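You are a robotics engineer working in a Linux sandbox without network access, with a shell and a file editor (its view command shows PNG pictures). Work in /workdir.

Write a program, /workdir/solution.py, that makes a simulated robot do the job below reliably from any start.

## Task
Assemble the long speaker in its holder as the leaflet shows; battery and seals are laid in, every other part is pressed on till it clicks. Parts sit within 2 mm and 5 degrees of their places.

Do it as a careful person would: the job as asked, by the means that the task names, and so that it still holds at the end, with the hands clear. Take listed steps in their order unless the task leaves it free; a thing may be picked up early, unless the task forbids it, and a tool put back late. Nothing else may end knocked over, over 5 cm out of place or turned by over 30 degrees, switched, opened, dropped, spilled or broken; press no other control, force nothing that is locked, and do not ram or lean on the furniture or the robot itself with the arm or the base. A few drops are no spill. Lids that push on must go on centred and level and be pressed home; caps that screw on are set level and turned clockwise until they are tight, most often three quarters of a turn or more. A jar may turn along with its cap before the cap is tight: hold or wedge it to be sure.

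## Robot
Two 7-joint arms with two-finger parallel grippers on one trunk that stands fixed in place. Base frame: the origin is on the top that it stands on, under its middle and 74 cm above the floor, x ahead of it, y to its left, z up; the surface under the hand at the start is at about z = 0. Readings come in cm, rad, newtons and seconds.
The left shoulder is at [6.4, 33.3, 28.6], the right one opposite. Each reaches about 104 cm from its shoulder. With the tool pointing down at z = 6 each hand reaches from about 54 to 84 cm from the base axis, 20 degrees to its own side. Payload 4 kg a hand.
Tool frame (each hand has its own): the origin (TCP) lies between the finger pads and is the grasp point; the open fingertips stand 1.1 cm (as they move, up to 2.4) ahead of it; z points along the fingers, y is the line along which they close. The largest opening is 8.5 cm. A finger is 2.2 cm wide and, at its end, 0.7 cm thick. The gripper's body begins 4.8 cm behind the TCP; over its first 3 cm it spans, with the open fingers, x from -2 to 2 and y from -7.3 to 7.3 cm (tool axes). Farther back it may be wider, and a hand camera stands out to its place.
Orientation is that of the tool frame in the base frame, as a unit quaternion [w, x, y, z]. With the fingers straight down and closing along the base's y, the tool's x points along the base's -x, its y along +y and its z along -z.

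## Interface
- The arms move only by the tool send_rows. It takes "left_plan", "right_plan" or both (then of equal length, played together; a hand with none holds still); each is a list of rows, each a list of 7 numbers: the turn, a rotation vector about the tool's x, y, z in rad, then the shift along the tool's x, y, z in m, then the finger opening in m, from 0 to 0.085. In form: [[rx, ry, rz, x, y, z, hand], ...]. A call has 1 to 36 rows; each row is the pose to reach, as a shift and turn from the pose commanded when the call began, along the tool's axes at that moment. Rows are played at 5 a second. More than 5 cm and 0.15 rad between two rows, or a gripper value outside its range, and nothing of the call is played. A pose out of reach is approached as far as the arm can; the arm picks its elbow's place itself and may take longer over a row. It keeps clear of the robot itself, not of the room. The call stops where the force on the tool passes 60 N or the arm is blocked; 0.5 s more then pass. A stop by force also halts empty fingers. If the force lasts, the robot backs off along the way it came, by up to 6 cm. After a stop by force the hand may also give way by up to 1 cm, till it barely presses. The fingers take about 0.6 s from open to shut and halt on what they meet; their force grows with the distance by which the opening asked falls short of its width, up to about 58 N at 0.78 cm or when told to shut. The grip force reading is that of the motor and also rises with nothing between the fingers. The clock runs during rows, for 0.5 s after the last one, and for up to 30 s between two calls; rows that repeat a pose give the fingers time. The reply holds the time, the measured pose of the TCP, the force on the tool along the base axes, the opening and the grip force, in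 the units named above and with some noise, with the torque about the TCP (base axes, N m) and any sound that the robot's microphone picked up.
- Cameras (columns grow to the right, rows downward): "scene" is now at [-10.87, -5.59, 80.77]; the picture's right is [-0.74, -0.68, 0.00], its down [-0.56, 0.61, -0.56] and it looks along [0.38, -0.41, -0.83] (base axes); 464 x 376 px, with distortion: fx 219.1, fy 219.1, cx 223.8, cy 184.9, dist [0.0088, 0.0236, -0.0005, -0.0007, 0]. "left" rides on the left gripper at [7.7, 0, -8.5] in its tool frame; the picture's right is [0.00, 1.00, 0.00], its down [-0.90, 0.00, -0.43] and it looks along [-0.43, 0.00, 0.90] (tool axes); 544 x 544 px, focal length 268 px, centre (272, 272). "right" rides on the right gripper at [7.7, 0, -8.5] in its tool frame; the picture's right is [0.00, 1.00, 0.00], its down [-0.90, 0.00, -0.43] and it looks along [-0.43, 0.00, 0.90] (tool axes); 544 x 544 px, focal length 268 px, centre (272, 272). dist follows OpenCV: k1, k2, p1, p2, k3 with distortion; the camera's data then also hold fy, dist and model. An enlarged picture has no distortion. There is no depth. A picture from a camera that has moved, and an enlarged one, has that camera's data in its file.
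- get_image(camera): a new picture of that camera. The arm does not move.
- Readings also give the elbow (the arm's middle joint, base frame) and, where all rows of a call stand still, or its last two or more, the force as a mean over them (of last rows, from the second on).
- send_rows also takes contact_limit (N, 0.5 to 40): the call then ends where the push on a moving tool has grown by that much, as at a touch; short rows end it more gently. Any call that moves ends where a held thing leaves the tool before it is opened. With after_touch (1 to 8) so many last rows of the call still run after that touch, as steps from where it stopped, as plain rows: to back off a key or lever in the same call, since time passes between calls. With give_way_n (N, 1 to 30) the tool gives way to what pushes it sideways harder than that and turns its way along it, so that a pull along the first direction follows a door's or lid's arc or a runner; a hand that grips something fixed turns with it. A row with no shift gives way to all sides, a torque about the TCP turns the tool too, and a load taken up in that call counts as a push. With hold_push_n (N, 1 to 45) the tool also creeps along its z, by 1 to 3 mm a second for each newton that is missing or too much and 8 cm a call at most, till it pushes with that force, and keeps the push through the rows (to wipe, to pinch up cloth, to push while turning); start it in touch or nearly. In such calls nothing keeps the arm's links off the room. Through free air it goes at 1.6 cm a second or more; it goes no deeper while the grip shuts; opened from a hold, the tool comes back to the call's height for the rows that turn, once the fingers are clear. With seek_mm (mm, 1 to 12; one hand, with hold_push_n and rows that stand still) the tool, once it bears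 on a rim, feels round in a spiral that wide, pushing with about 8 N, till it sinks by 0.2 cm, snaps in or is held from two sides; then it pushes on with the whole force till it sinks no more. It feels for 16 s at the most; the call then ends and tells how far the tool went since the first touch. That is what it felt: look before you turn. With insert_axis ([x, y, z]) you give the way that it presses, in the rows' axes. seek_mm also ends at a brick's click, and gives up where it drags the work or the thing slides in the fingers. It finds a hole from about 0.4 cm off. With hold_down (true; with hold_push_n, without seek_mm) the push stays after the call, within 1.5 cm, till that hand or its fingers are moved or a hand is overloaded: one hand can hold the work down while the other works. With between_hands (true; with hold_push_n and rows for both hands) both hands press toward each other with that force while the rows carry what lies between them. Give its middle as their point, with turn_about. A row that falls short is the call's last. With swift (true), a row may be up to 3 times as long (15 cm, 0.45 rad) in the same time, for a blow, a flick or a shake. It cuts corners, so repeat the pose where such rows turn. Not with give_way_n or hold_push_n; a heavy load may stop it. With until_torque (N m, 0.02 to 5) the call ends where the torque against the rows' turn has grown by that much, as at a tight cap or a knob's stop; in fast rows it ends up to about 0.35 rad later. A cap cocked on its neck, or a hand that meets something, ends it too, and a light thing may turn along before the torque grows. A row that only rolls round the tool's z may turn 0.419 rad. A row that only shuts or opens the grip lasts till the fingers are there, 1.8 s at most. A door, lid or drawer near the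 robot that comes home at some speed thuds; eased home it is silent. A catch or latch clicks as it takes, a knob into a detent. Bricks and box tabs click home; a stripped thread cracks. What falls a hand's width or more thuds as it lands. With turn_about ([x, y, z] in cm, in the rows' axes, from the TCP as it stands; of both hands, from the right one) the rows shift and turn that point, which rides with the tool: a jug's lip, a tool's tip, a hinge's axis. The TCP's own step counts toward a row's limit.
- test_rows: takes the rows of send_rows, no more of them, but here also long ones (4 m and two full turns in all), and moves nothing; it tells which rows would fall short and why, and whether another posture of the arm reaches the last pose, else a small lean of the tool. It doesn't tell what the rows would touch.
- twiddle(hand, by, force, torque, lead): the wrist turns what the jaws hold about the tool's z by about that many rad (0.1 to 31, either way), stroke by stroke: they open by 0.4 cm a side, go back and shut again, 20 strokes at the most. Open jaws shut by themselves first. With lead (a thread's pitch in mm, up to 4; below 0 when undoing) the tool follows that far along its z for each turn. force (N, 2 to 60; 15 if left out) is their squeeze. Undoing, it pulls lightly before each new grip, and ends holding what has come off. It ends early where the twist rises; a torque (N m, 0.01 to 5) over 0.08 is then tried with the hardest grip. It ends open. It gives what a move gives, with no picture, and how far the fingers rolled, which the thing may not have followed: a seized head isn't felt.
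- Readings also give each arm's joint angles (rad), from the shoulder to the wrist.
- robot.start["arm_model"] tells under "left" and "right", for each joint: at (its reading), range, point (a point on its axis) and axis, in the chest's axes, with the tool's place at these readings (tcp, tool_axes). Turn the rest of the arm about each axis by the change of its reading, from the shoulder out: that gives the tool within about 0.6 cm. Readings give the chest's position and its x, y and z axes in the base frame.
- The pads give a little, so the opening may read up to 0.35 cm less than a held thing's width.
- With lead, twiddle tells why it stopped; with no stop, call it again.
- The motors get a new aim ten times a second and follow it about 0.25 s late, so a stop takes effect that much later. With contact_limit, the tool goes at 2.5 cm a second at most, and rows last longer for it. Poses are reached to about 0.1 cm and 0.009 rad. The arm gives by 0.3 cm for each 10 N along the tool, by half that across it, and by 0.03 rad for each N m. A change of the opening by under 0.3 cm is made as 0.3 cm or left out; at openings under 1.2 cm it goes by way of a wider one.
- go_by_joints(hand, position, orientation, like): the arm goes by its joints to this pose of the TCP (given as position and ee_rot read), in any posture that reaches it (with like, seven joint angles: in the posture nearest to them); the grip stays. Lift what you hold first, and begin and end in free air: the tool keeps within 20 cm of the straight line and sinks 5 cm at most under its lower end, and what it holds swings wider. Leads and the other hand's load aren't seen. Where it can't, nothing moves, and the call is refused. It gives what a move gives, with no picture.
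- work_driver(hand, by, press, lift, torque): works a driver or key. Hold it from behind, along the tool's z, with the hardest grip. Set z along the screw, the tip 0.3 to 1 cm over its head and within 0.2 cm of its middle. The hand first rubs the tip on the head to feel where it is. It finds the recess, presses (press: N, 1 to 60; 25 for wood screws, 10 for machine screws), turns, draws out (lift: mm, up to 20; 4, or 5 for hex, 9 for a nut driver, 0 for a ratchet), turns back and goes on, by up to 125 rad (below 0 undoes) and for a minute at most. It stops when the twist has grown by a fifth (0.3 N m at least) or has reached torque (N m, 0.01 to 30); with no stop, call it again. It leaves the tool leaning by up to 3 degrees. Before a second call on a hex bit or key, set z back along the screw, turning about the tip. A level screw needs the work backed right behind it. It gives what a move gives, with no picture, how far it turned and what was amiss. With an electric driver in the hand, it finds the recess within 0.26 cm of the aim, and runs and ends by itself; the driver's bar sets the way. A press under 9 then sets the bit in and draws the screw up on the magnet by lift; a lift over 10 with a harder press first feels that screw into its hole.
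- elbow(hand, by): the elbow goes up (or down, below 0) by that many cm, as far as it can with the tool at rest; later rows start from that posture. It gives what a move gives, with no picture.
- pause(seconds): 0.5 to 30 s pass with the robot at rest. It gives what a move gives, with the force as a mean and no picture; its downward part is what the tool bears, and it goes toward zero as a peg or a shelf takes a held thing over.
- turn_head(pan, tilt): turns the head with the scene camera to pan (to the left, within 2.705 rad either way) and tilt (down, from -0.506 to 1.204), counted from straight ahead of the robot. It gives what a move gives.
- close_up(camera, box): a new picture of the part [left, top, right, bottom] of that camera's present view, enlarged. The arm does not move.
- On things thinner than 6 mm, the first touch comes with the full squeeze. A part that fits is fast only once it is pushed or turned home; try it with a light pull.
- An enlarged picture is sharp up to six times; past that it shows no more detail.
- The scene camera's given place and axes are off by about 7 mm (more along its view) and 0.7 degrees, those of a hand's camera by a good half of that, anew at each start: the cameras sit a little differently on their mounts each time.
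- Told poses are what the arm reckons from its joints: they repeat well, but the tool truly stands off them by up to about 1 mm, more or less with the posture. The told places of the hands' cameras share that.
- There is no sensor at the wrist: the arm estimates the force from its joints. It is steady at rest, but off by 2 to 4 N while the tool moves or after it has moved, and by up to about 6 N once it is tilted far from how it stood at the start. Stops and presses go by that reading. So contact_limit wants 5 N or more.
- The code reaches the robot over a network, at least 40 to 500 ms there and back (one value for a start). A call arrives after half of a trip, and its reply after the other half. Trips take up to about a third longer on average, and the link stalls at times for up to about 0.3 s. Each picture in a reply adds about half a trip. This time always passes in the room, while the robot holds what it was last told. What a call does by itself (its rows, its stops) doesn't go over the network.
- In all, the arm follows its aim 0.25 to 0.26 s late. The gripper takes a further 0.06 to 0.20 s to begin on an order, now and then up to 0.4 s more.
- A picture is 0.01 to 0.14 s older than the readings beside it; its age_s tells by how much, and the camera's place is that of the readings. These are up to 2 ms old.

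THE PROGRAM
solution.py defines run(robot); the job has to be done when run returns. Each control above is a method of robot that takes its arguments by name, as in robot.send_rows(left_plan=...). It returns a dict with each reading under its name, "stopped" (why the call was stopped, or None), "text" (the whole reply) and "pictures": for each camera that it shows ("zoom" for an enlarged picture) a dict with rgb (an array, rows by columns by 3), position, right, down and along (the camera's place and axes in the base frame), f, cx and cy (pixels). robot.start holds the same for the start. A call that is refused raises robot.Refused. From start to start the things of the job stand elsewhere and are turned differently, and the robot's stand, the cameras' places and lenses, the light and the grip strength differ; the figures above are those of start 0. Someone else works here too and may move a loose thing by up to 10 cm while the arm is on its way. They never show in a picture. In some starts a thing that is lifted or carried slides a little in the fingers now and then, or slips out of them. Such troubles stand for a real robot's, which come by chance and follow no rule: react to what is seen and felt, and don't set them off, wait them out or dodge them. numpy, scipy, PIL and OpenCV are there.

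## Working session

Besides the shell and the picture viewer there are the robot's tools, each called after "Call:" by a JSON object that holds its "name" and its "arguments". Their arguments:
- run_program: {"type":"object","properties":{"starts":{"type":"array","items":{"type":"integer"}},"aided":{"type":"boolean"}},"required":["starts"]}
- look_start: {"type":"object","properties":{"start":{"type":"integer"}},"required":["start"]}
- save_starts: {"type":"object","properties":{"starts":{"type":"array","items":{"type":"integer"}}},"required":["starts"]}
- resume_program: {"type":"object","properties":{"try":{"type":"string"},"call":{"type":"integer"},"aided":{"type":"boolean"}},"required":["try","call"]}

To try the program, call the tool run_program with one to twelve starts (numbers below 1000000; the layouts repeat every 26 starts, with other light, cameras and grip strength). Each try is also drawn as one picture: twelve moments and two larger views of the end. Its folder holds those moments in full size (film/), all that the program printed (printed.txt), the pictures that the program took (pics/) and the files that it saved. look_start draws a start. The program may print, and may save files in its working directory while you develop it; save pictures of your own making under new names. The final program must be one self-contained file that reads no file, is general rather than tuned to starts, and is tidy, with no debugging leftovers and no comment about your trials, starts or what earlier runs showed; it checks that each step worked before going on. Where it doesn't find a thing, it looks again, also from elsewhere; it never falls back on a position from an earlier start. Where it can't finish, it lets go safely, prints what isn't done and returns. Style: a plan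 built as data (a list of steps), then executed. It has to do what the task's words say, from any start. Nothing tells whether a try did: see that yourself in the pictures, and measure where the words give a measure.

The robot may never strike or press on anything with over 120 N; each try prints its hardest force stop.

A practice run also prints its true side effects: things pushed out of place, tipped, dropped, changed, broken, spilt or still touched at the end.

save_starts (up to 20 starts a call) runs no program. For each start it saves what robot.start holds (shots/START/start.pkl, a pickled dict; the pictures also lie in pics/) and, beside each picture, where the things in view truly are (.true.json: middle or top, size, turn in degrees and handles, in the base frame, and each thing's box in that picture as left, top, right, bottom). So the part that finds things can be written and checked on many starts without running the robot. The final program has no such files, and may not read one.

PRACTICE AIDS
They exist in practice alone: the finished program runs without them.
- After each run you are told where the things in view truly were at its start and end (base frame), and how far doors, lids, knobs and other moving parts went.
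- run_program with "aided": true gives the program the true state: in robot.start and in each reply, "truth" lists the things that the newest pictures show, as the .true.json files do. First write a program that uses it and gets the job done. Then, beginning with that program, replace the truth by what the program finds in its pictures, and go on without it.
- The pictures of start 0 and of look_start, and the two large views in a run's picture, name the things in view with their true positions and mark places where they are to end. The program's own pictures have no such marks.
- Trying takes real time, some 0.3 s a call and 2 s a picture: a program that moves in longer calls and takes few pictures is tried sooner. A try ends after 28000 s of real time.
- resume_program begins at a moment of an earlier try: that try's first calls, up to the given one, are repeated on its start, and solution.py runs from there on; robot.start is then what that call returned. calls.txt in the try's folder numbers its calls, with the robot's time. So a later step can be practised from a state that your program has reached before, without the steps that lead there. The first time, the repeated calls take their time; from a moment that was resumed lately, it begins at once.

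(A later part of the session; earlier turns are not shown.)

```bash
cd /workdir && wc -l src/*.py dev/dbg.py && cat dev/build.sh && ls runs | tail -20
```

```text
  237 src/a_geom.py
  243 src/b_models.py
  146 src/c_vision.py
  216 src/d_arms.py
  232 src/e_room.py
  103 src/f_survey.py
  123 src/g_scene.py
  462 src/h_job.py
  117 dev/dbg.py
 1879 total
#!/bin/bash
# build.sh [extra dev files]: concatenates src + extras into solution.py
cd /workdir; cat src/*.py "$@" > solution.py; python -m py_compile solution.py && wc -l solution.py
030_start9
031_start9
032_start9
033_start0
033_start16
033_start19
033_start21
033_start24
033_start5
033_start7
033_start8
034_start26
035_start27
035_start28
036_start28
037_start29
037_start30
037_start31
037_start32
038_start31
```

```bash
cd /workdir && cat src/a_geom.py src/b_models.py
```

```text
"""Assembles the long speaker in its holder, step by step as the leaflet shows.

Lengths are in cm and angles in rad unless a name says otherwise. A pose is a 4 x 4 matrix.
"""
from dataclasses import dataclass, field, replace
from functools import cache, cached_property
from itertools import islice, product, takewhile

import cv2
import numpy as np
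from scipy import fft
from scipy.spatial.transform import Rotation


# ---------------------------------------------------------------- poses

def turn(axis, angle):
    cos, sin = np.cos(angle), np.sin(angle)
    if axis == "y":
        return np.array([[cos, 0, sin], [0, 1, 0], [-sin, 0, cos]])
    return np.array([[cos, -sin, 0], [sin, cos, 0], [0, 0, 1]])


def pose(position=(0, 0, 0), axes=None):
    result = np.eye(4)
    result[:3, 3] = position
    if axes is not None:
        result[:3, :3] = axes
    return result


def flat_pose(x, y, z, yaw):
    return pose((x, y, z), turn("z", yaw))


def nudge(step):
    """The pose for a step (x, y, z, rotation vector)."""
    return pose(step[:3], Rotation.from_rotvec(step[3:]).as_matrix())


def step_of(frame):
    return np.r_[frame[:3, 3], Rotation.from_matrix(frame[:3, :3]).as_rotvec()]


def inverse(frame):
    return pose(-frame[:3, :3].T @ frame[:3, 3], frame[:3, :3].T)


def carry(frame, points):
    return np.asarray(points, float) @ frame[:3, :3].T + frame[:3, 3]


def shifted(frame, by):
    return pose(frame[:3, 3] + by, frame[:3, :3])


def at_height(frame, height):
    return pose((*frame[:2, 3], height), frame[:3, :3])


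def on_table(frame):
    return flat_pose(*frame[:2, 3], 0, yaw_of(frame))


def yaw_of(frame):
    return np.arctan2(frame[1, 0], frame[0, 0])


def gap(first, second):
    """The distance between two poses, seen from above."""
    return np.linalg.norm(first[:2, 3] - second[:2, 3])


def unit(vectors):
    return vectors / np.maximum(np.linalg.norm(vectors, axis=-1, keepdims=True), 1e-9)


# ---------------------------------------------------------------- shapes

UP = np.array([0.0, 0.0, 1.0])


@dataclass(frozen=True)
class Block:
    """An upright prism over a rectangle with round corners; holes are blocks taken out of it."""
    x: float
    y: float
    length: float
    width: float
    foot: float
    top: float
    corner: float = 0.0
    bevel: float = 0.0
    holes: tuple = ()
    edges: str = "top foot side"
    colour: str = ""

    def moved(self, x, y, z):
        return replace(self, x=self.x + x, y=self.y + y, foot=self.foot + z, top=self.top + z,
                       holes=tuple(hole.moved(x, y, z) for hole in self.holes))

    @property
    def middle(self):
        return np.array([self.x, self.y, (self.foot + self.top) / 2])

    def bounds(self, frame):
        """The lowest and the highest coordinates of the block when its frame is this one."""
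        core = np.array([self.length / 2 - self.corner, self.width / 2 - self.corner, (self.top - self.foot) / 2])
        half = np.abs(frame[:3, :3]) @ core + self.corner * np.linalg.norm(frame[:3, :2], axis=1)
        return carry(frame, self.middle) - half, carry(frame, self.middle) + half

    def outside(self, points):
        """How far points lie outside the outline, seen from above."""
        a = np.abs(points[..., 0] - self.x) - self.length / 2 + self.corner
        b = np.abs(points[..., 1] - self.y) - self.width / 2 + self.corner
        side = np.hypot(np.maximum(a, 0), np.maximum(b, 0)) + np.minimum(np.maximum(a, b), 0) - self.corner
        for hole in self.holes:
            side = np.maximum(side, -hole.outside(points))
        return side

    def distance(self, points):
        side = self.outside(points)
        level = np.maximum(self.foot - points[..., 2], points[..., 2] - self.top)
        return np.hypot(np.maximum(side, 0), np.maximum(level, 0)) + np.minimum(np.maximum(side, level), 0)

    def hides(self, eye, points, grow=-0.02):
        """Which of the points the block hides from the eye."""
        low = np.array([self.x - self.length / 2, self.y - self.width / 2, self.foot]) - grow
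        high = np.array([self.x + self.length / 2, self.y + self.width / 2, self.top]) + grow
        rays = eye - points + 1e-9
        a, b = (low - points) / rays, (high - points) / rays
        enter = np.maximum(np.minimum(a, b).max(1), 0.004)
        leave = np.minimum(np.maximum(a, b).min(1), 1.0)
        hidden = enter < leave
        along = enter[hidden, None] + (leave - enter)[hidden, None] * np.linspace(0.01, 0.99, 7)
        inner = points[hidden, None] + along[..., None] * rays[hidden, None]
        hidden[hidden] = (self.outside(inner) < grow).any(1)
        return hidden

    def outline(self, spacing):
        """Points round the outline, with their outward normals."""
        half = np.array([self.length, self.width]) / 2 - self.corner
        corners = half * np.array([[1, 1], [-1, 1], [-1, -1], [1, -1]])
        points, angles = [], []
        for k in range(4):
            start, end = corners[k - 1], corners[k]
            for t in spread(np.linalg.norm(end - start), spacing):
                points.append(start + (end - start) * t)
                angles.append(k * np.pi / 2)
            for t in spread(self.corner * np.pi / 2, spacing):
                points.append(end)
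                angles.append((k + t) * np.pi / 2)
        normals = np.c_[np.cos(angles), np.sin(angles), np.zeros(len(angles))]
        return np.c_[np.reshape(points, (-1, 2)) + (self.x, self.y), normals[:, 2]] + self.corner * normals, normals

    def edge_samples(self, spacing, sign=1):
        """Rows of (core point, one face's normal, the other's, radius) along the block's edges."""
        points, normals = self.outline(spacing)
        normals = normals * sign
        rows = []
        for name, level, face in (("top", self.top, UP), ("foot", self.foot, -UP)):
            if name in self.edges:
                core = points + level * UP - self.bevel * (normals + face)
                rows.append(np.c_[core, normals, np.tile(np.r_[face, self.bevel], (len(core), 1))])
        if "side" in self.edges and sign > 0:
            radius, height = max(self.corner, self.bevel), self.top - self.foot - 2 * self.bevel
            for a, b in ((1, 1), (-1, 1), (-1, -1), (1, -1)):
                x, y = self.x + a * (self.length / 2 - radius), self.y + b * (self.width / 2 - radius)
                for t in spread(height, spacing):
                    rows.append([[x, y, self.foot + self.bevel + t * height, a, 0, 0, 0, b, 0, radius]])
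        rows += [hole.edge_samples(spacing, -1) for hole in self.holes]
        return np.vstack(rows) if rows else np.zeros((0, 10))


def spread(length, spacing):
    count = int(length / spacing + 0.4321)
    return (np.arange(count) + 0.5) / max(count, 1)


def rod(x, y, diameter, foot, top, **rest):
    return Block(x, y, diameter, diameter, foot, top, diameter / 2, **rest)


class Shape:
    """A body made of blocks; lie is the pose of their frame in the body's."""

    def __init__(self, spacing, *blocks, lie=np.eye(4)):
        self.spacing, self.blocks, self.lie, self.back = spacing, blocks, lie, inverse(lie)
        self.samples = np.vstack([block.edge_samples(spacing) for block in blocks])
        self.samples[:, :9] = (self.samples[:, :9].reshape(-1, 3) @ lie[:3, :3].T).reshape(-1, 9)
        self.samples[:, :3] += lie[:3, 3]
        self.low, self.high = np.min([b.bounds(lie)[0] for b in blocks], 0), np.max([b.bounds(lie)[1] for b in blocks], 0)
        self.middle = (self.low + self.high) / 2
        self.corners = np.stack(np.meshgrid(*zip(self.low, self.high)), axis=-1).reshape(-1, 3)
        self.radius = np.linalg.norm(self.high - self.low) / 2
        self.box = Block(*self.middle[:2], *(self.high - self.low)[:2], self.low[2], self.high[2])

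    def turned(self, axes):
        """The same body as it lies when turned so, with its middle over the origin."""
        trial = Shape(self.spacing, *self.blocks, lie=pose(axes=axes) @ self.lie)
        return Shape(self.spacing, *self.blocks, lie=shifted(trial.lie, -np.r_[trial.middle[:2], trial.low[2]]))

    def distance(self, points):
        points = carry(self.back, points)
        return np.min([block.distance(points) for block in self.blocks], axis=0)

    def hides(self, eye, points, grow=-0.02):
        hidden = self.box.hides(eye, points, max(grow, 0.01))
        if hidden.any():
            eye, points = carry(self.back, eye), carry(self.back, points[hidden])
            hidden[hidden] = np.any([block.hides(eye, points, grow) for block in self.blocks], axis=0)
        return hidden

    @cached_property
    def paint(self):
        """For each colour, points just over the top of its blocks."""
        share, paint = np.stack(np.meshgrid(*[np.linspace(-0.5, 0.5, 21)] * 3), axis=-1).reshape(-1, 3), {}
        for block in (block for block in self.blocks if block.colour):
            points = block.middle + share * (block.length, block.width, block.top - block.foot)
            points = carry(self.lie, points[block.outside(points) < -0.08])
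            top = points[points[:, 2] > points[:, 2].max() - 0.01]
            top[:, 2] = block.bounds(self.lie)[1][2] + 0.01
            paint[block.colour] = np.vstack([top, *paint.get(block.colour, ())])
        return paint

    def edges_seen(self, eye):
        """Points and directions of the edges that an eye (in the shape's frame) sees."""
        core, first, second = self.samples[:, :3], self.samples[:, 3:6], self.samples[:, 6:9]
        radius = self.samples[:, 9]
        sight, along, middle = unit(eye - core), np.cross(first, second), unit(first + second)
        faces = ((first * sight).sum(1) > 0).astype(int) + ((second * sight).sum(1) > 0)
        grazing = unit(np.cross(along, sight))
        grazing *= np.sign((grazing * middle).sum(1, keepdims=True))
        points = core + radius[:, None] * np.where(faces[:, None] == 1, grazing, middle)
        keep = (faces == 1) | (faces == 2) & (radius < 0.13)
        keep[keep] = ~self.hides(eye, points[keep] + 0.02 * sight[keep], -0.02 - self.blocks[0].bevel / 3)
        return points[keep], along[keep]


# ---------------------------------------------------------------- the speaker and its parts

BOTH = (1, -1)
ALONG, ACROSS = 0.0, np.pi / 2


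@dataclass(frozen=True)
class Grip:
    """Where the fingers take a part: at (x, y), closing in a direction, on faces between two heights.

    They let go by opening by the slack and sliding along x. A grip that cannot seat the part only moves it.
    """
    x: float
    direction: float
    width: float
    low: float
    high: float
    slack: float = 0.5
    squeeze: float = 0.4
    slide: float = 0.0
    drop: float = 0.0
    seats: bool = True
    y: float = 0.0


def tips(x, opening, height, *directions):
    """Ways to set the fingertips on top of a part."""
    return tuple(Grip(x, direction, opening, height, height + 0.05, slack=0) for direction in directions)


@dataclass(frozen=True, eq=False)
class Kind:
    """A kind of part; it looks the same in so many turns about its upright axis.

    Thin walls can be pinched. One that has toppled is righted by a turn about its y axis, in a grip that seats.
    """
    name: str
    shape: Shape
    turns: int
    grips: tuple
    presses: tuple = ()
    walls: bool = False
    righting: float = 0.0


def toppled(kind, axis, degrees, turns, righting=90, centre=None):
    """The kind as it lies after a turn about its own x or y axis; a round one is gripped at a height on its axis."""
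    shape = kind.shape.turned(turn("y", np.radians(degrees)) @ turn("z", np.pi / 2 * (axis == "x")))
    length, width, top = shape.high - shape.low
    if centre:
        x, _, z = carry(shape.lie, centre * UP)
        grips = [Grip(x, ACROSS, width, max(z - 0.8, 0.12), z + 0.7)]
    else:
        grips = [grip for low in (max(top - 1.25, 0.15), top - 0.55) for grip in (
            *(Grip(x, ACROSS, width, low, top) for x in (0, -0.6, 0.6)),
            *(Grip(0, ALONG, length, low, top, seats=False, y=side * (width / 2 - 0.5)) for side in BOTH))]
    for low, high in (block.bounds(shape.lie) for block in shape.blocks if kind.walls):
        (x, y, _), size = ((low + high) / 2).round(3), (high - low).round(3)
        if high[2] > top - 0.01 and size[0] < 0.35:
            grips += [Grip(x, ALONG, size[0], top - 0.55, top, seats=False)]
        if high[2] > top - 0.01 and size[1] < 0.35:
            grips += [Grip(x + aside, ACROSS, size[1], top - 0.55, top, y=y) for aside in (0, -0.75)]
    return Kind(kind.name, shape, turns, tuple(dict.fromkeys(grips)), righting=np.radians(righting))


ROUND = 24

FITTINGS = Shape(
    0.08,
    *(Block(x, 0, 0.25, 1.6, 1.2, 1.9, edges="top") for x in (-8.375, -1.625)),
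    *(Block(x, 1.3 * side, 0.8, 0.3, 1.2, 1.9, edges="top") for x in (-7.2, -3.6) for side in BOTH),
    *(rod(x, 1.7 * side, 0.8, 1.2, 1.8, edges="top") for x in (1.2, 6.4, 8.4) for side in BOTH))

SHELL = Shape(
    0.12,
    Block(0, 0, 19, 5.6, 0.8, 4.8, 0.5, edges="top", holes=(Block(0, 0, 18.4, 5, 1.2, 4.8, 0.2, edges="top"),)),
    Block(0, 0, 19, 5.6, 0.8, 1.2, 0.5, edges=""),
    *FITTINGS.blocks)

HOLDER = Shape(
    0.2,
    Block(0, 0, 23.6, 9.6, 0, 0.8, edges="top"),
    *(Block(6.5 * end, 3.41 * side, 2.95, 1.15, 0.8, 2.6, bevel=0.15, colour="blue") for end in BOTH for side in BOTH),
    *(Block(10.11 * end, 0, 1.15, 2.95, 0.8, 2.6, bevel=0.15, colour="blue") for end in BOTH))

SHELL_IN_HOLDER = Shape(0.15, *SHELL.blocks, *HOLDER.blocks)

BATTERY = Kind("battery", Shape(
    0.08,
    Block(0, 0, 6.4, 2.2, 0, 1.6, 0.3, 0.3, colour="blue"),
    *(Block(2.4 * end, 0, 0.002, 2.22, 0.3, 1.3, edges="side") for end in BOTH),
    *(Block(2.4 * end, 0, 0.002, 1.7, 1.5, 1.62, edges="top") for end in BOTH)),
    2, (Grip(2.75, ACROSS, 2.2, 0.8, 1.6, slack=0.1, slide=1.9),
        Grip(0, ACROSS, 2.2, 0.3, 1.4, seats=False), Grip(0, ALONG, 6.4, 0.3, 1.4, seats=False),
        Grip(0, ALONG, 6.4, 0.8, 1.6, seats=False)),
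    tips(0, 0, 1.6, ALONG, ACROSS))

CLIP = Kind("clip", Shape(
    0.05,
    Block(0, 0, 1.4, 2.9, 1.0, 1.3, bevel=0.06, edges="top side", colour="white"),
    Block(0, 0, 1.4, 2.3, 1.0, 1.3, edges="foot"),
    *(Block(0, 1.3 * side, 1.4, 0.3, 0, 1.0, edges="foot side") for side in BOTH)),
    2, (Grip(0, ALONG, 1.4, 0.93, 1.3), Grip(0, ACROSS, 2.9, 0.93, 1.3, seats=False),
        Grip(0, ALONG, 1.4, 0.5, 1.3, seats=False, y=1.1)),
    tips(0, 0, 1.3, ALONG, ACROSS), walls=True)

BOARD = Kind("board", Shape(
    0.08,
    Block(0, 0, 8.2, 4.4, 0, 0.16, colour="green",
          holes=(rod(-3.6, -1.7, 0.47, 0, 0.16, edges="top"), rod(1.6, 1.7, 0.47, 0, 0.16, edges="top"))),
    Block(-2.7, 0, 1.8, 0.8, 0.16, 0.56, colour="black"),
    *(Block(0.2 + 0.3525 * fin, 0, 0.19, 1.6, 0.16, 1.56, edges="top") for fin in range(-2, 3)),
    *(Block(2.8, y, 1.2, 1.2, 0.16, 0.86, edges="top") for y in (1.1, -1.5)),
    rod(2.8, 1.1, 0.6, 0.86, 4.35, bevel=0.12, edges="top side"),
    rod(2.8, -1.5, 0.6, 0.86, 4.15, bevel=0.12, edges="top side"),
    *(rod(x, y, 0.56, 0.16, 0.86, edges="top") for x, y in ((-1.2, 1.6), (-0.4, 1.7), (0.4, -1.7)))),
    1, (Grip(0.2, ACROSS, 1.6, 0.96, 1.56, slack=0.4), Grip(0.2, ALONG, 1.6, 0.96, 1.56, slack=0.4)),
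    tips(0.2, 0, 1.56, ALONG, ACROSS))

MODULE = Kind("module", Shape(
    0.05,
    Block(0, 0, 2.4, 1.4, 0.4, 0.6, edges="top side", colour="red"),
    Block(0, 0, 2.4, 0.9, 0.4, 0.5, edges="foot"),
    *(Block(0, 0.575 * side, 2.4, 0.25, 0, 0.4, edges="foot side") for side in BOTH),
    Block(0, 0, 1.6, 1.15, 0.6, 1.0, edges="top side")),
    2, (Grip(0, ACROSS, 1.4, 0.12, 0.6), Grip(0, ALONG, 2.4, 0.12, 0.6, seats=False),
        Grip(0.8, ACROSS, 1.4, 0.12, 0.6, seats=False), Grip(0, ALONG, 2.4, 0.12, 0.6, seats=False, y=0.45)),
    tips(0, 0, 1.0, ALONG, ACROSS))

BAFFLE = Kind("baffle", Shape(
    0.1,
    Block(0, 0, 19, 5.6, 0.6, 1.0, 0.5, colour="black",
          holes=(*(rod(x, 0, 3.3, 0.6, 1.0, edges="foot") for x in (-6.6, 2.8)), rod(-1.9, 0, 2.85, 0.6, 1.0),
                 *(rod(7.6, y, 0.78, 0.6, 1.0) for y in (1.1, -1.5)))),
    *(rod(x, 0, 3.6, 1.0, 1.35, edges="top", holes=(rod(x, 0, 3.3, 1.0, 1.35, edges="top"),)) for x in (-6.6, 2.8)),
    *(rod(x, 2.3 * side, 0.32, 1.0, 1.7, edges="") for x in (-9, 5.2) for side in BOTH),
    *(Block(0, 2.325 * side, 17, 0.25, 0, 0.6, edges="") for side in BOTH)),
    1, (Grip(0.3, ACROSS, 5.6, 0.6, 1.0, slack=0.8), *(Grip(5 * end, ACROSS, 5.6, 0.3, 1.0, seats=False) for end in BOTH)),
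    tips(0.3, 3.8, 1.0, ACROSS))

SEAL = Kind("seal", Shape(
    0.06,
    rod(0, 0, 4.4, 0, 0.4, colour="orange", holes=(rod(0, 0, 3.7, 0, 0.4),))),
    ROUND, (Grip(1.88, ALONG, 0.65, -0.06, 0.4, slack=0.7, squeeze=0.65, drop=0.42),), tips(0, 3.4, 0.4, ALONG))

DRIVER = Kind("driver", Shape(
    0.06,
    rod(0, 0, 4.4, 1.87, 2.37, colour="black"),
    rod(0, 0, 3.22, 2.37, 2.4, edges="top", holes=(rod(0, 0, 2.5, 2.36, 2.38, edges="top"),)),
    rod(0, 0, 1.0, 2.37, 2.45, edges="", colour="copper"),
    rod(0, 0, 3.2, 1.55, 1.87, edges=""),
    rod(0, 0, 2.2, 0, 1.55, edges="foot")),
    ROUND, (Grip(0, ALONG, 4.4, 1.9, 2.37),), tips(0, 3.3, 2.37, ALONG))

DISC = Kind("bass disc", Shape(
    0.06,
    rod(0, 0, 3.6, 0.5, 0.9, colour="black"),
    rod(0, 0, 2.2, 0.9, 1.6, bevel=0.08, edges="top side"),
    rod(0, 0, 2.75, 0, 0.5, edges="")),
    ROUND, (Grip(0, ALONG, 2.2, 1.0, 1.55),), tips(0, 0, 1.6, ALONG))

BUTTON = Kind("button", Shape(0.04, rod(0, 0, 1.4, 0, 1.1, bevel=0.08, colour="orange")),
              ROUND, (Grip(0, ALONG, 1.4, 0.25, 1.05),), tips(0, 0, 1.1, ALONG))

KNOB = Kind("knob", Shape(0.05, rod(0, 0, 1.97, 0, 1.5, bevel=0.1, colour="black")),
            ROUND, (Grip(0, ALONG, 2.0, 0.4, 1.45),), tips(0, 0, 1.5, ALONG))

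GRILLE = Kind("grille", Shape(
    0.1,
    Block(0, 0, 15.2, 5.6, 0, 1.6, 0.5, colour="white", holes=(Block(0, 0, 14.36, 4.76, 1.5, 1.6, edges="top"),)),
    Block(0, 0, 14.36, 4.76, 1.3, 1.5, edges="", colour="black")),
    2, (Grip(0, ACROSS, 5.6, 0.4, 1.6, slack=0.8), *(Grip(x, ACROSS, 5.6, 0.3, 1.6, seats=False) for x in (3, 5.8))),
    tips(0, 4.4, 1.6, ACROSS))

KINDS = GRILLE, BAFFLE, BOARD, BATTERY, SEAL, DRIVER, DISC, MODULE, BUTTON, KNOB, CLIP
TOPPLED = (toppled(BATTERY, "x", 90, 2),
           toppled(CLIP, "y", 90, 1), toppled(CLIP, "y", 180, 2), toppled(CLIP, "x", 90, 1),
           toppled(MODULE, "x", 90, 1), toppled(MODULE, "x", 180, 2), toppled(MODULE, "y", 90, 1),
           toppled(DRIVER, "y", 59.5, 1, 60, 2.1), toppled(DRIVER, "y", 180, ROUND, 100, 2.1),
           toppled(DISC, "y", 180, ROUND, 120, 0.7),
           toppled(BUTTON, "y", 90, 1, 90, 0.55), toppled(KNOB, "y", 90, 1, 90, 0.75))


def lies_of(kind):
    """All the ways in which a kind of part can lie, the upright one first."""
    return [other for other in KINDS + TOPPLED if other.name == kind.name]


# ---------------------------------------------------------------- the gripper

WIDE_OPEN = 8.5
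DOWN = np.diag([-1.0, 1.0, -1.0])
MOUNT = pose((7.7, 0, -8.44), Rotation.from_euler("zy", (np.pi / 2, -0.4459)).as_matrix())


def tip_ahead(opening):
    """How far the fingertips stand ahead of the tool's origin."""
    return np.sqrt(33.05 - (opening / 2 - 0.57) ** 2) - 3.3


@cache
def gripper_shape(opening):
    """What the gripper hides from its own camera."""
    half, tip = opening / 2, tip_ahead(opening)
    fingers = [Block(0, side * (half + inner + thick / 2), wide, thick, tip - foot, tip - top, edges="")
               for side in BOTH
               for wide, inner, thick, top, foot in ((2.2, 0, 0.7, 0, 3.8), (1.5, 0.7, 0.7, 0.6, 3.8),
                                                     (2.8, 0.1, 3.4, 3.7, 6.5), (4.0, -0.3, 4.5, 5.5, 9.0))]
    return Shape(1.0, *fingers, Block(0, 0, 2.4, 8, -12, -4.8, edges=""), rod(0, 0, 7.6, -12, -7.2, edges=""))


@cache
def gripper_balls(opening):
    """Balls (x, y, z, radius) in the tool's frame that cover the hand and keep it clear of things."""
    half, tip = opening / 2, tip_ahead(opening)
    pads = [(x, y, back, 0) for x in np.linspace(-1.1, 1.1, 5) for y in (0.12, 0.72) for back in (0, 0.5, 1.2, 2.0, 3.0)]
    carriers = [(x, 1.33, back, 0) for x in (-0.75, 0, 0.75) for back in (1.0, 1.7, 2.4, 3.1, 3.7)]
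    knuckles = [(x, y, back, radius) for x in (-0.5, 0.5)
                for y, back, radius in ((1.2, 4.7, 0.9), (2.3, 5.3, 1.1), (2.0, 7.0, 1.8), (1.5, 9.0, 2.0))]
    fingers = [(x, side * (half + y), tip - back, radius) for x, y, back, radius in pads + carriers + knuckles
               for side in BOTH]
    body = [(0, 0, -7.3, 2.6), (0, 4.6, -9.5, 2.6), (0, -4.6, -9.5, 2.6), (8.2, 0, -9.8, 3.6), (5, 0, -12.5, 3.0),
            *((0, 0, -z, 4.8) for z in (12, 16, 20, 24, 28, 31))]
    return np.array(fingers + body)


class FingerEdges:
    """Edges of the wide open gripper that its own camera sees."""
    LINES = (((1.1, 4.88, -2.5), (1.1, 4.88, 0.4)), ((1.1, 4.39, -2.5), (1.1, 4.39, 0.4)),
             ((-1.1, 4.25, -2.4), (-1.1, 4.25, 0.4)), ((1.1, 4.45, -2.62), (1.1, 4.8, -2.62)),
             ((0.95, 4.4, 0.94), (0.95, 4.8, 0.94)), ((1.13, 0.85, -4.87), (1.13, 1.4, -4.87)),
             ((1.13, 0.1, -5.045), (1.13, 0.7, -4.895)))

    def __init__(self):
        ends = np.array([np.multiply(line, (1, side, 1)) for line in self.LINES for side in BOTH])
        share = np.linspace(0, 1, 16)[:, None, None]
        self.points = (ends[:, 0] * (1 - share) + ends[:, 1] * share).reshape(-1, 3)
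        self.directions = np.tile(unit(ends[:, 1] - ends[:, 0]), (len(share), 1))

    def edges_seen(self, eye):
        return self.points, self.directions
```

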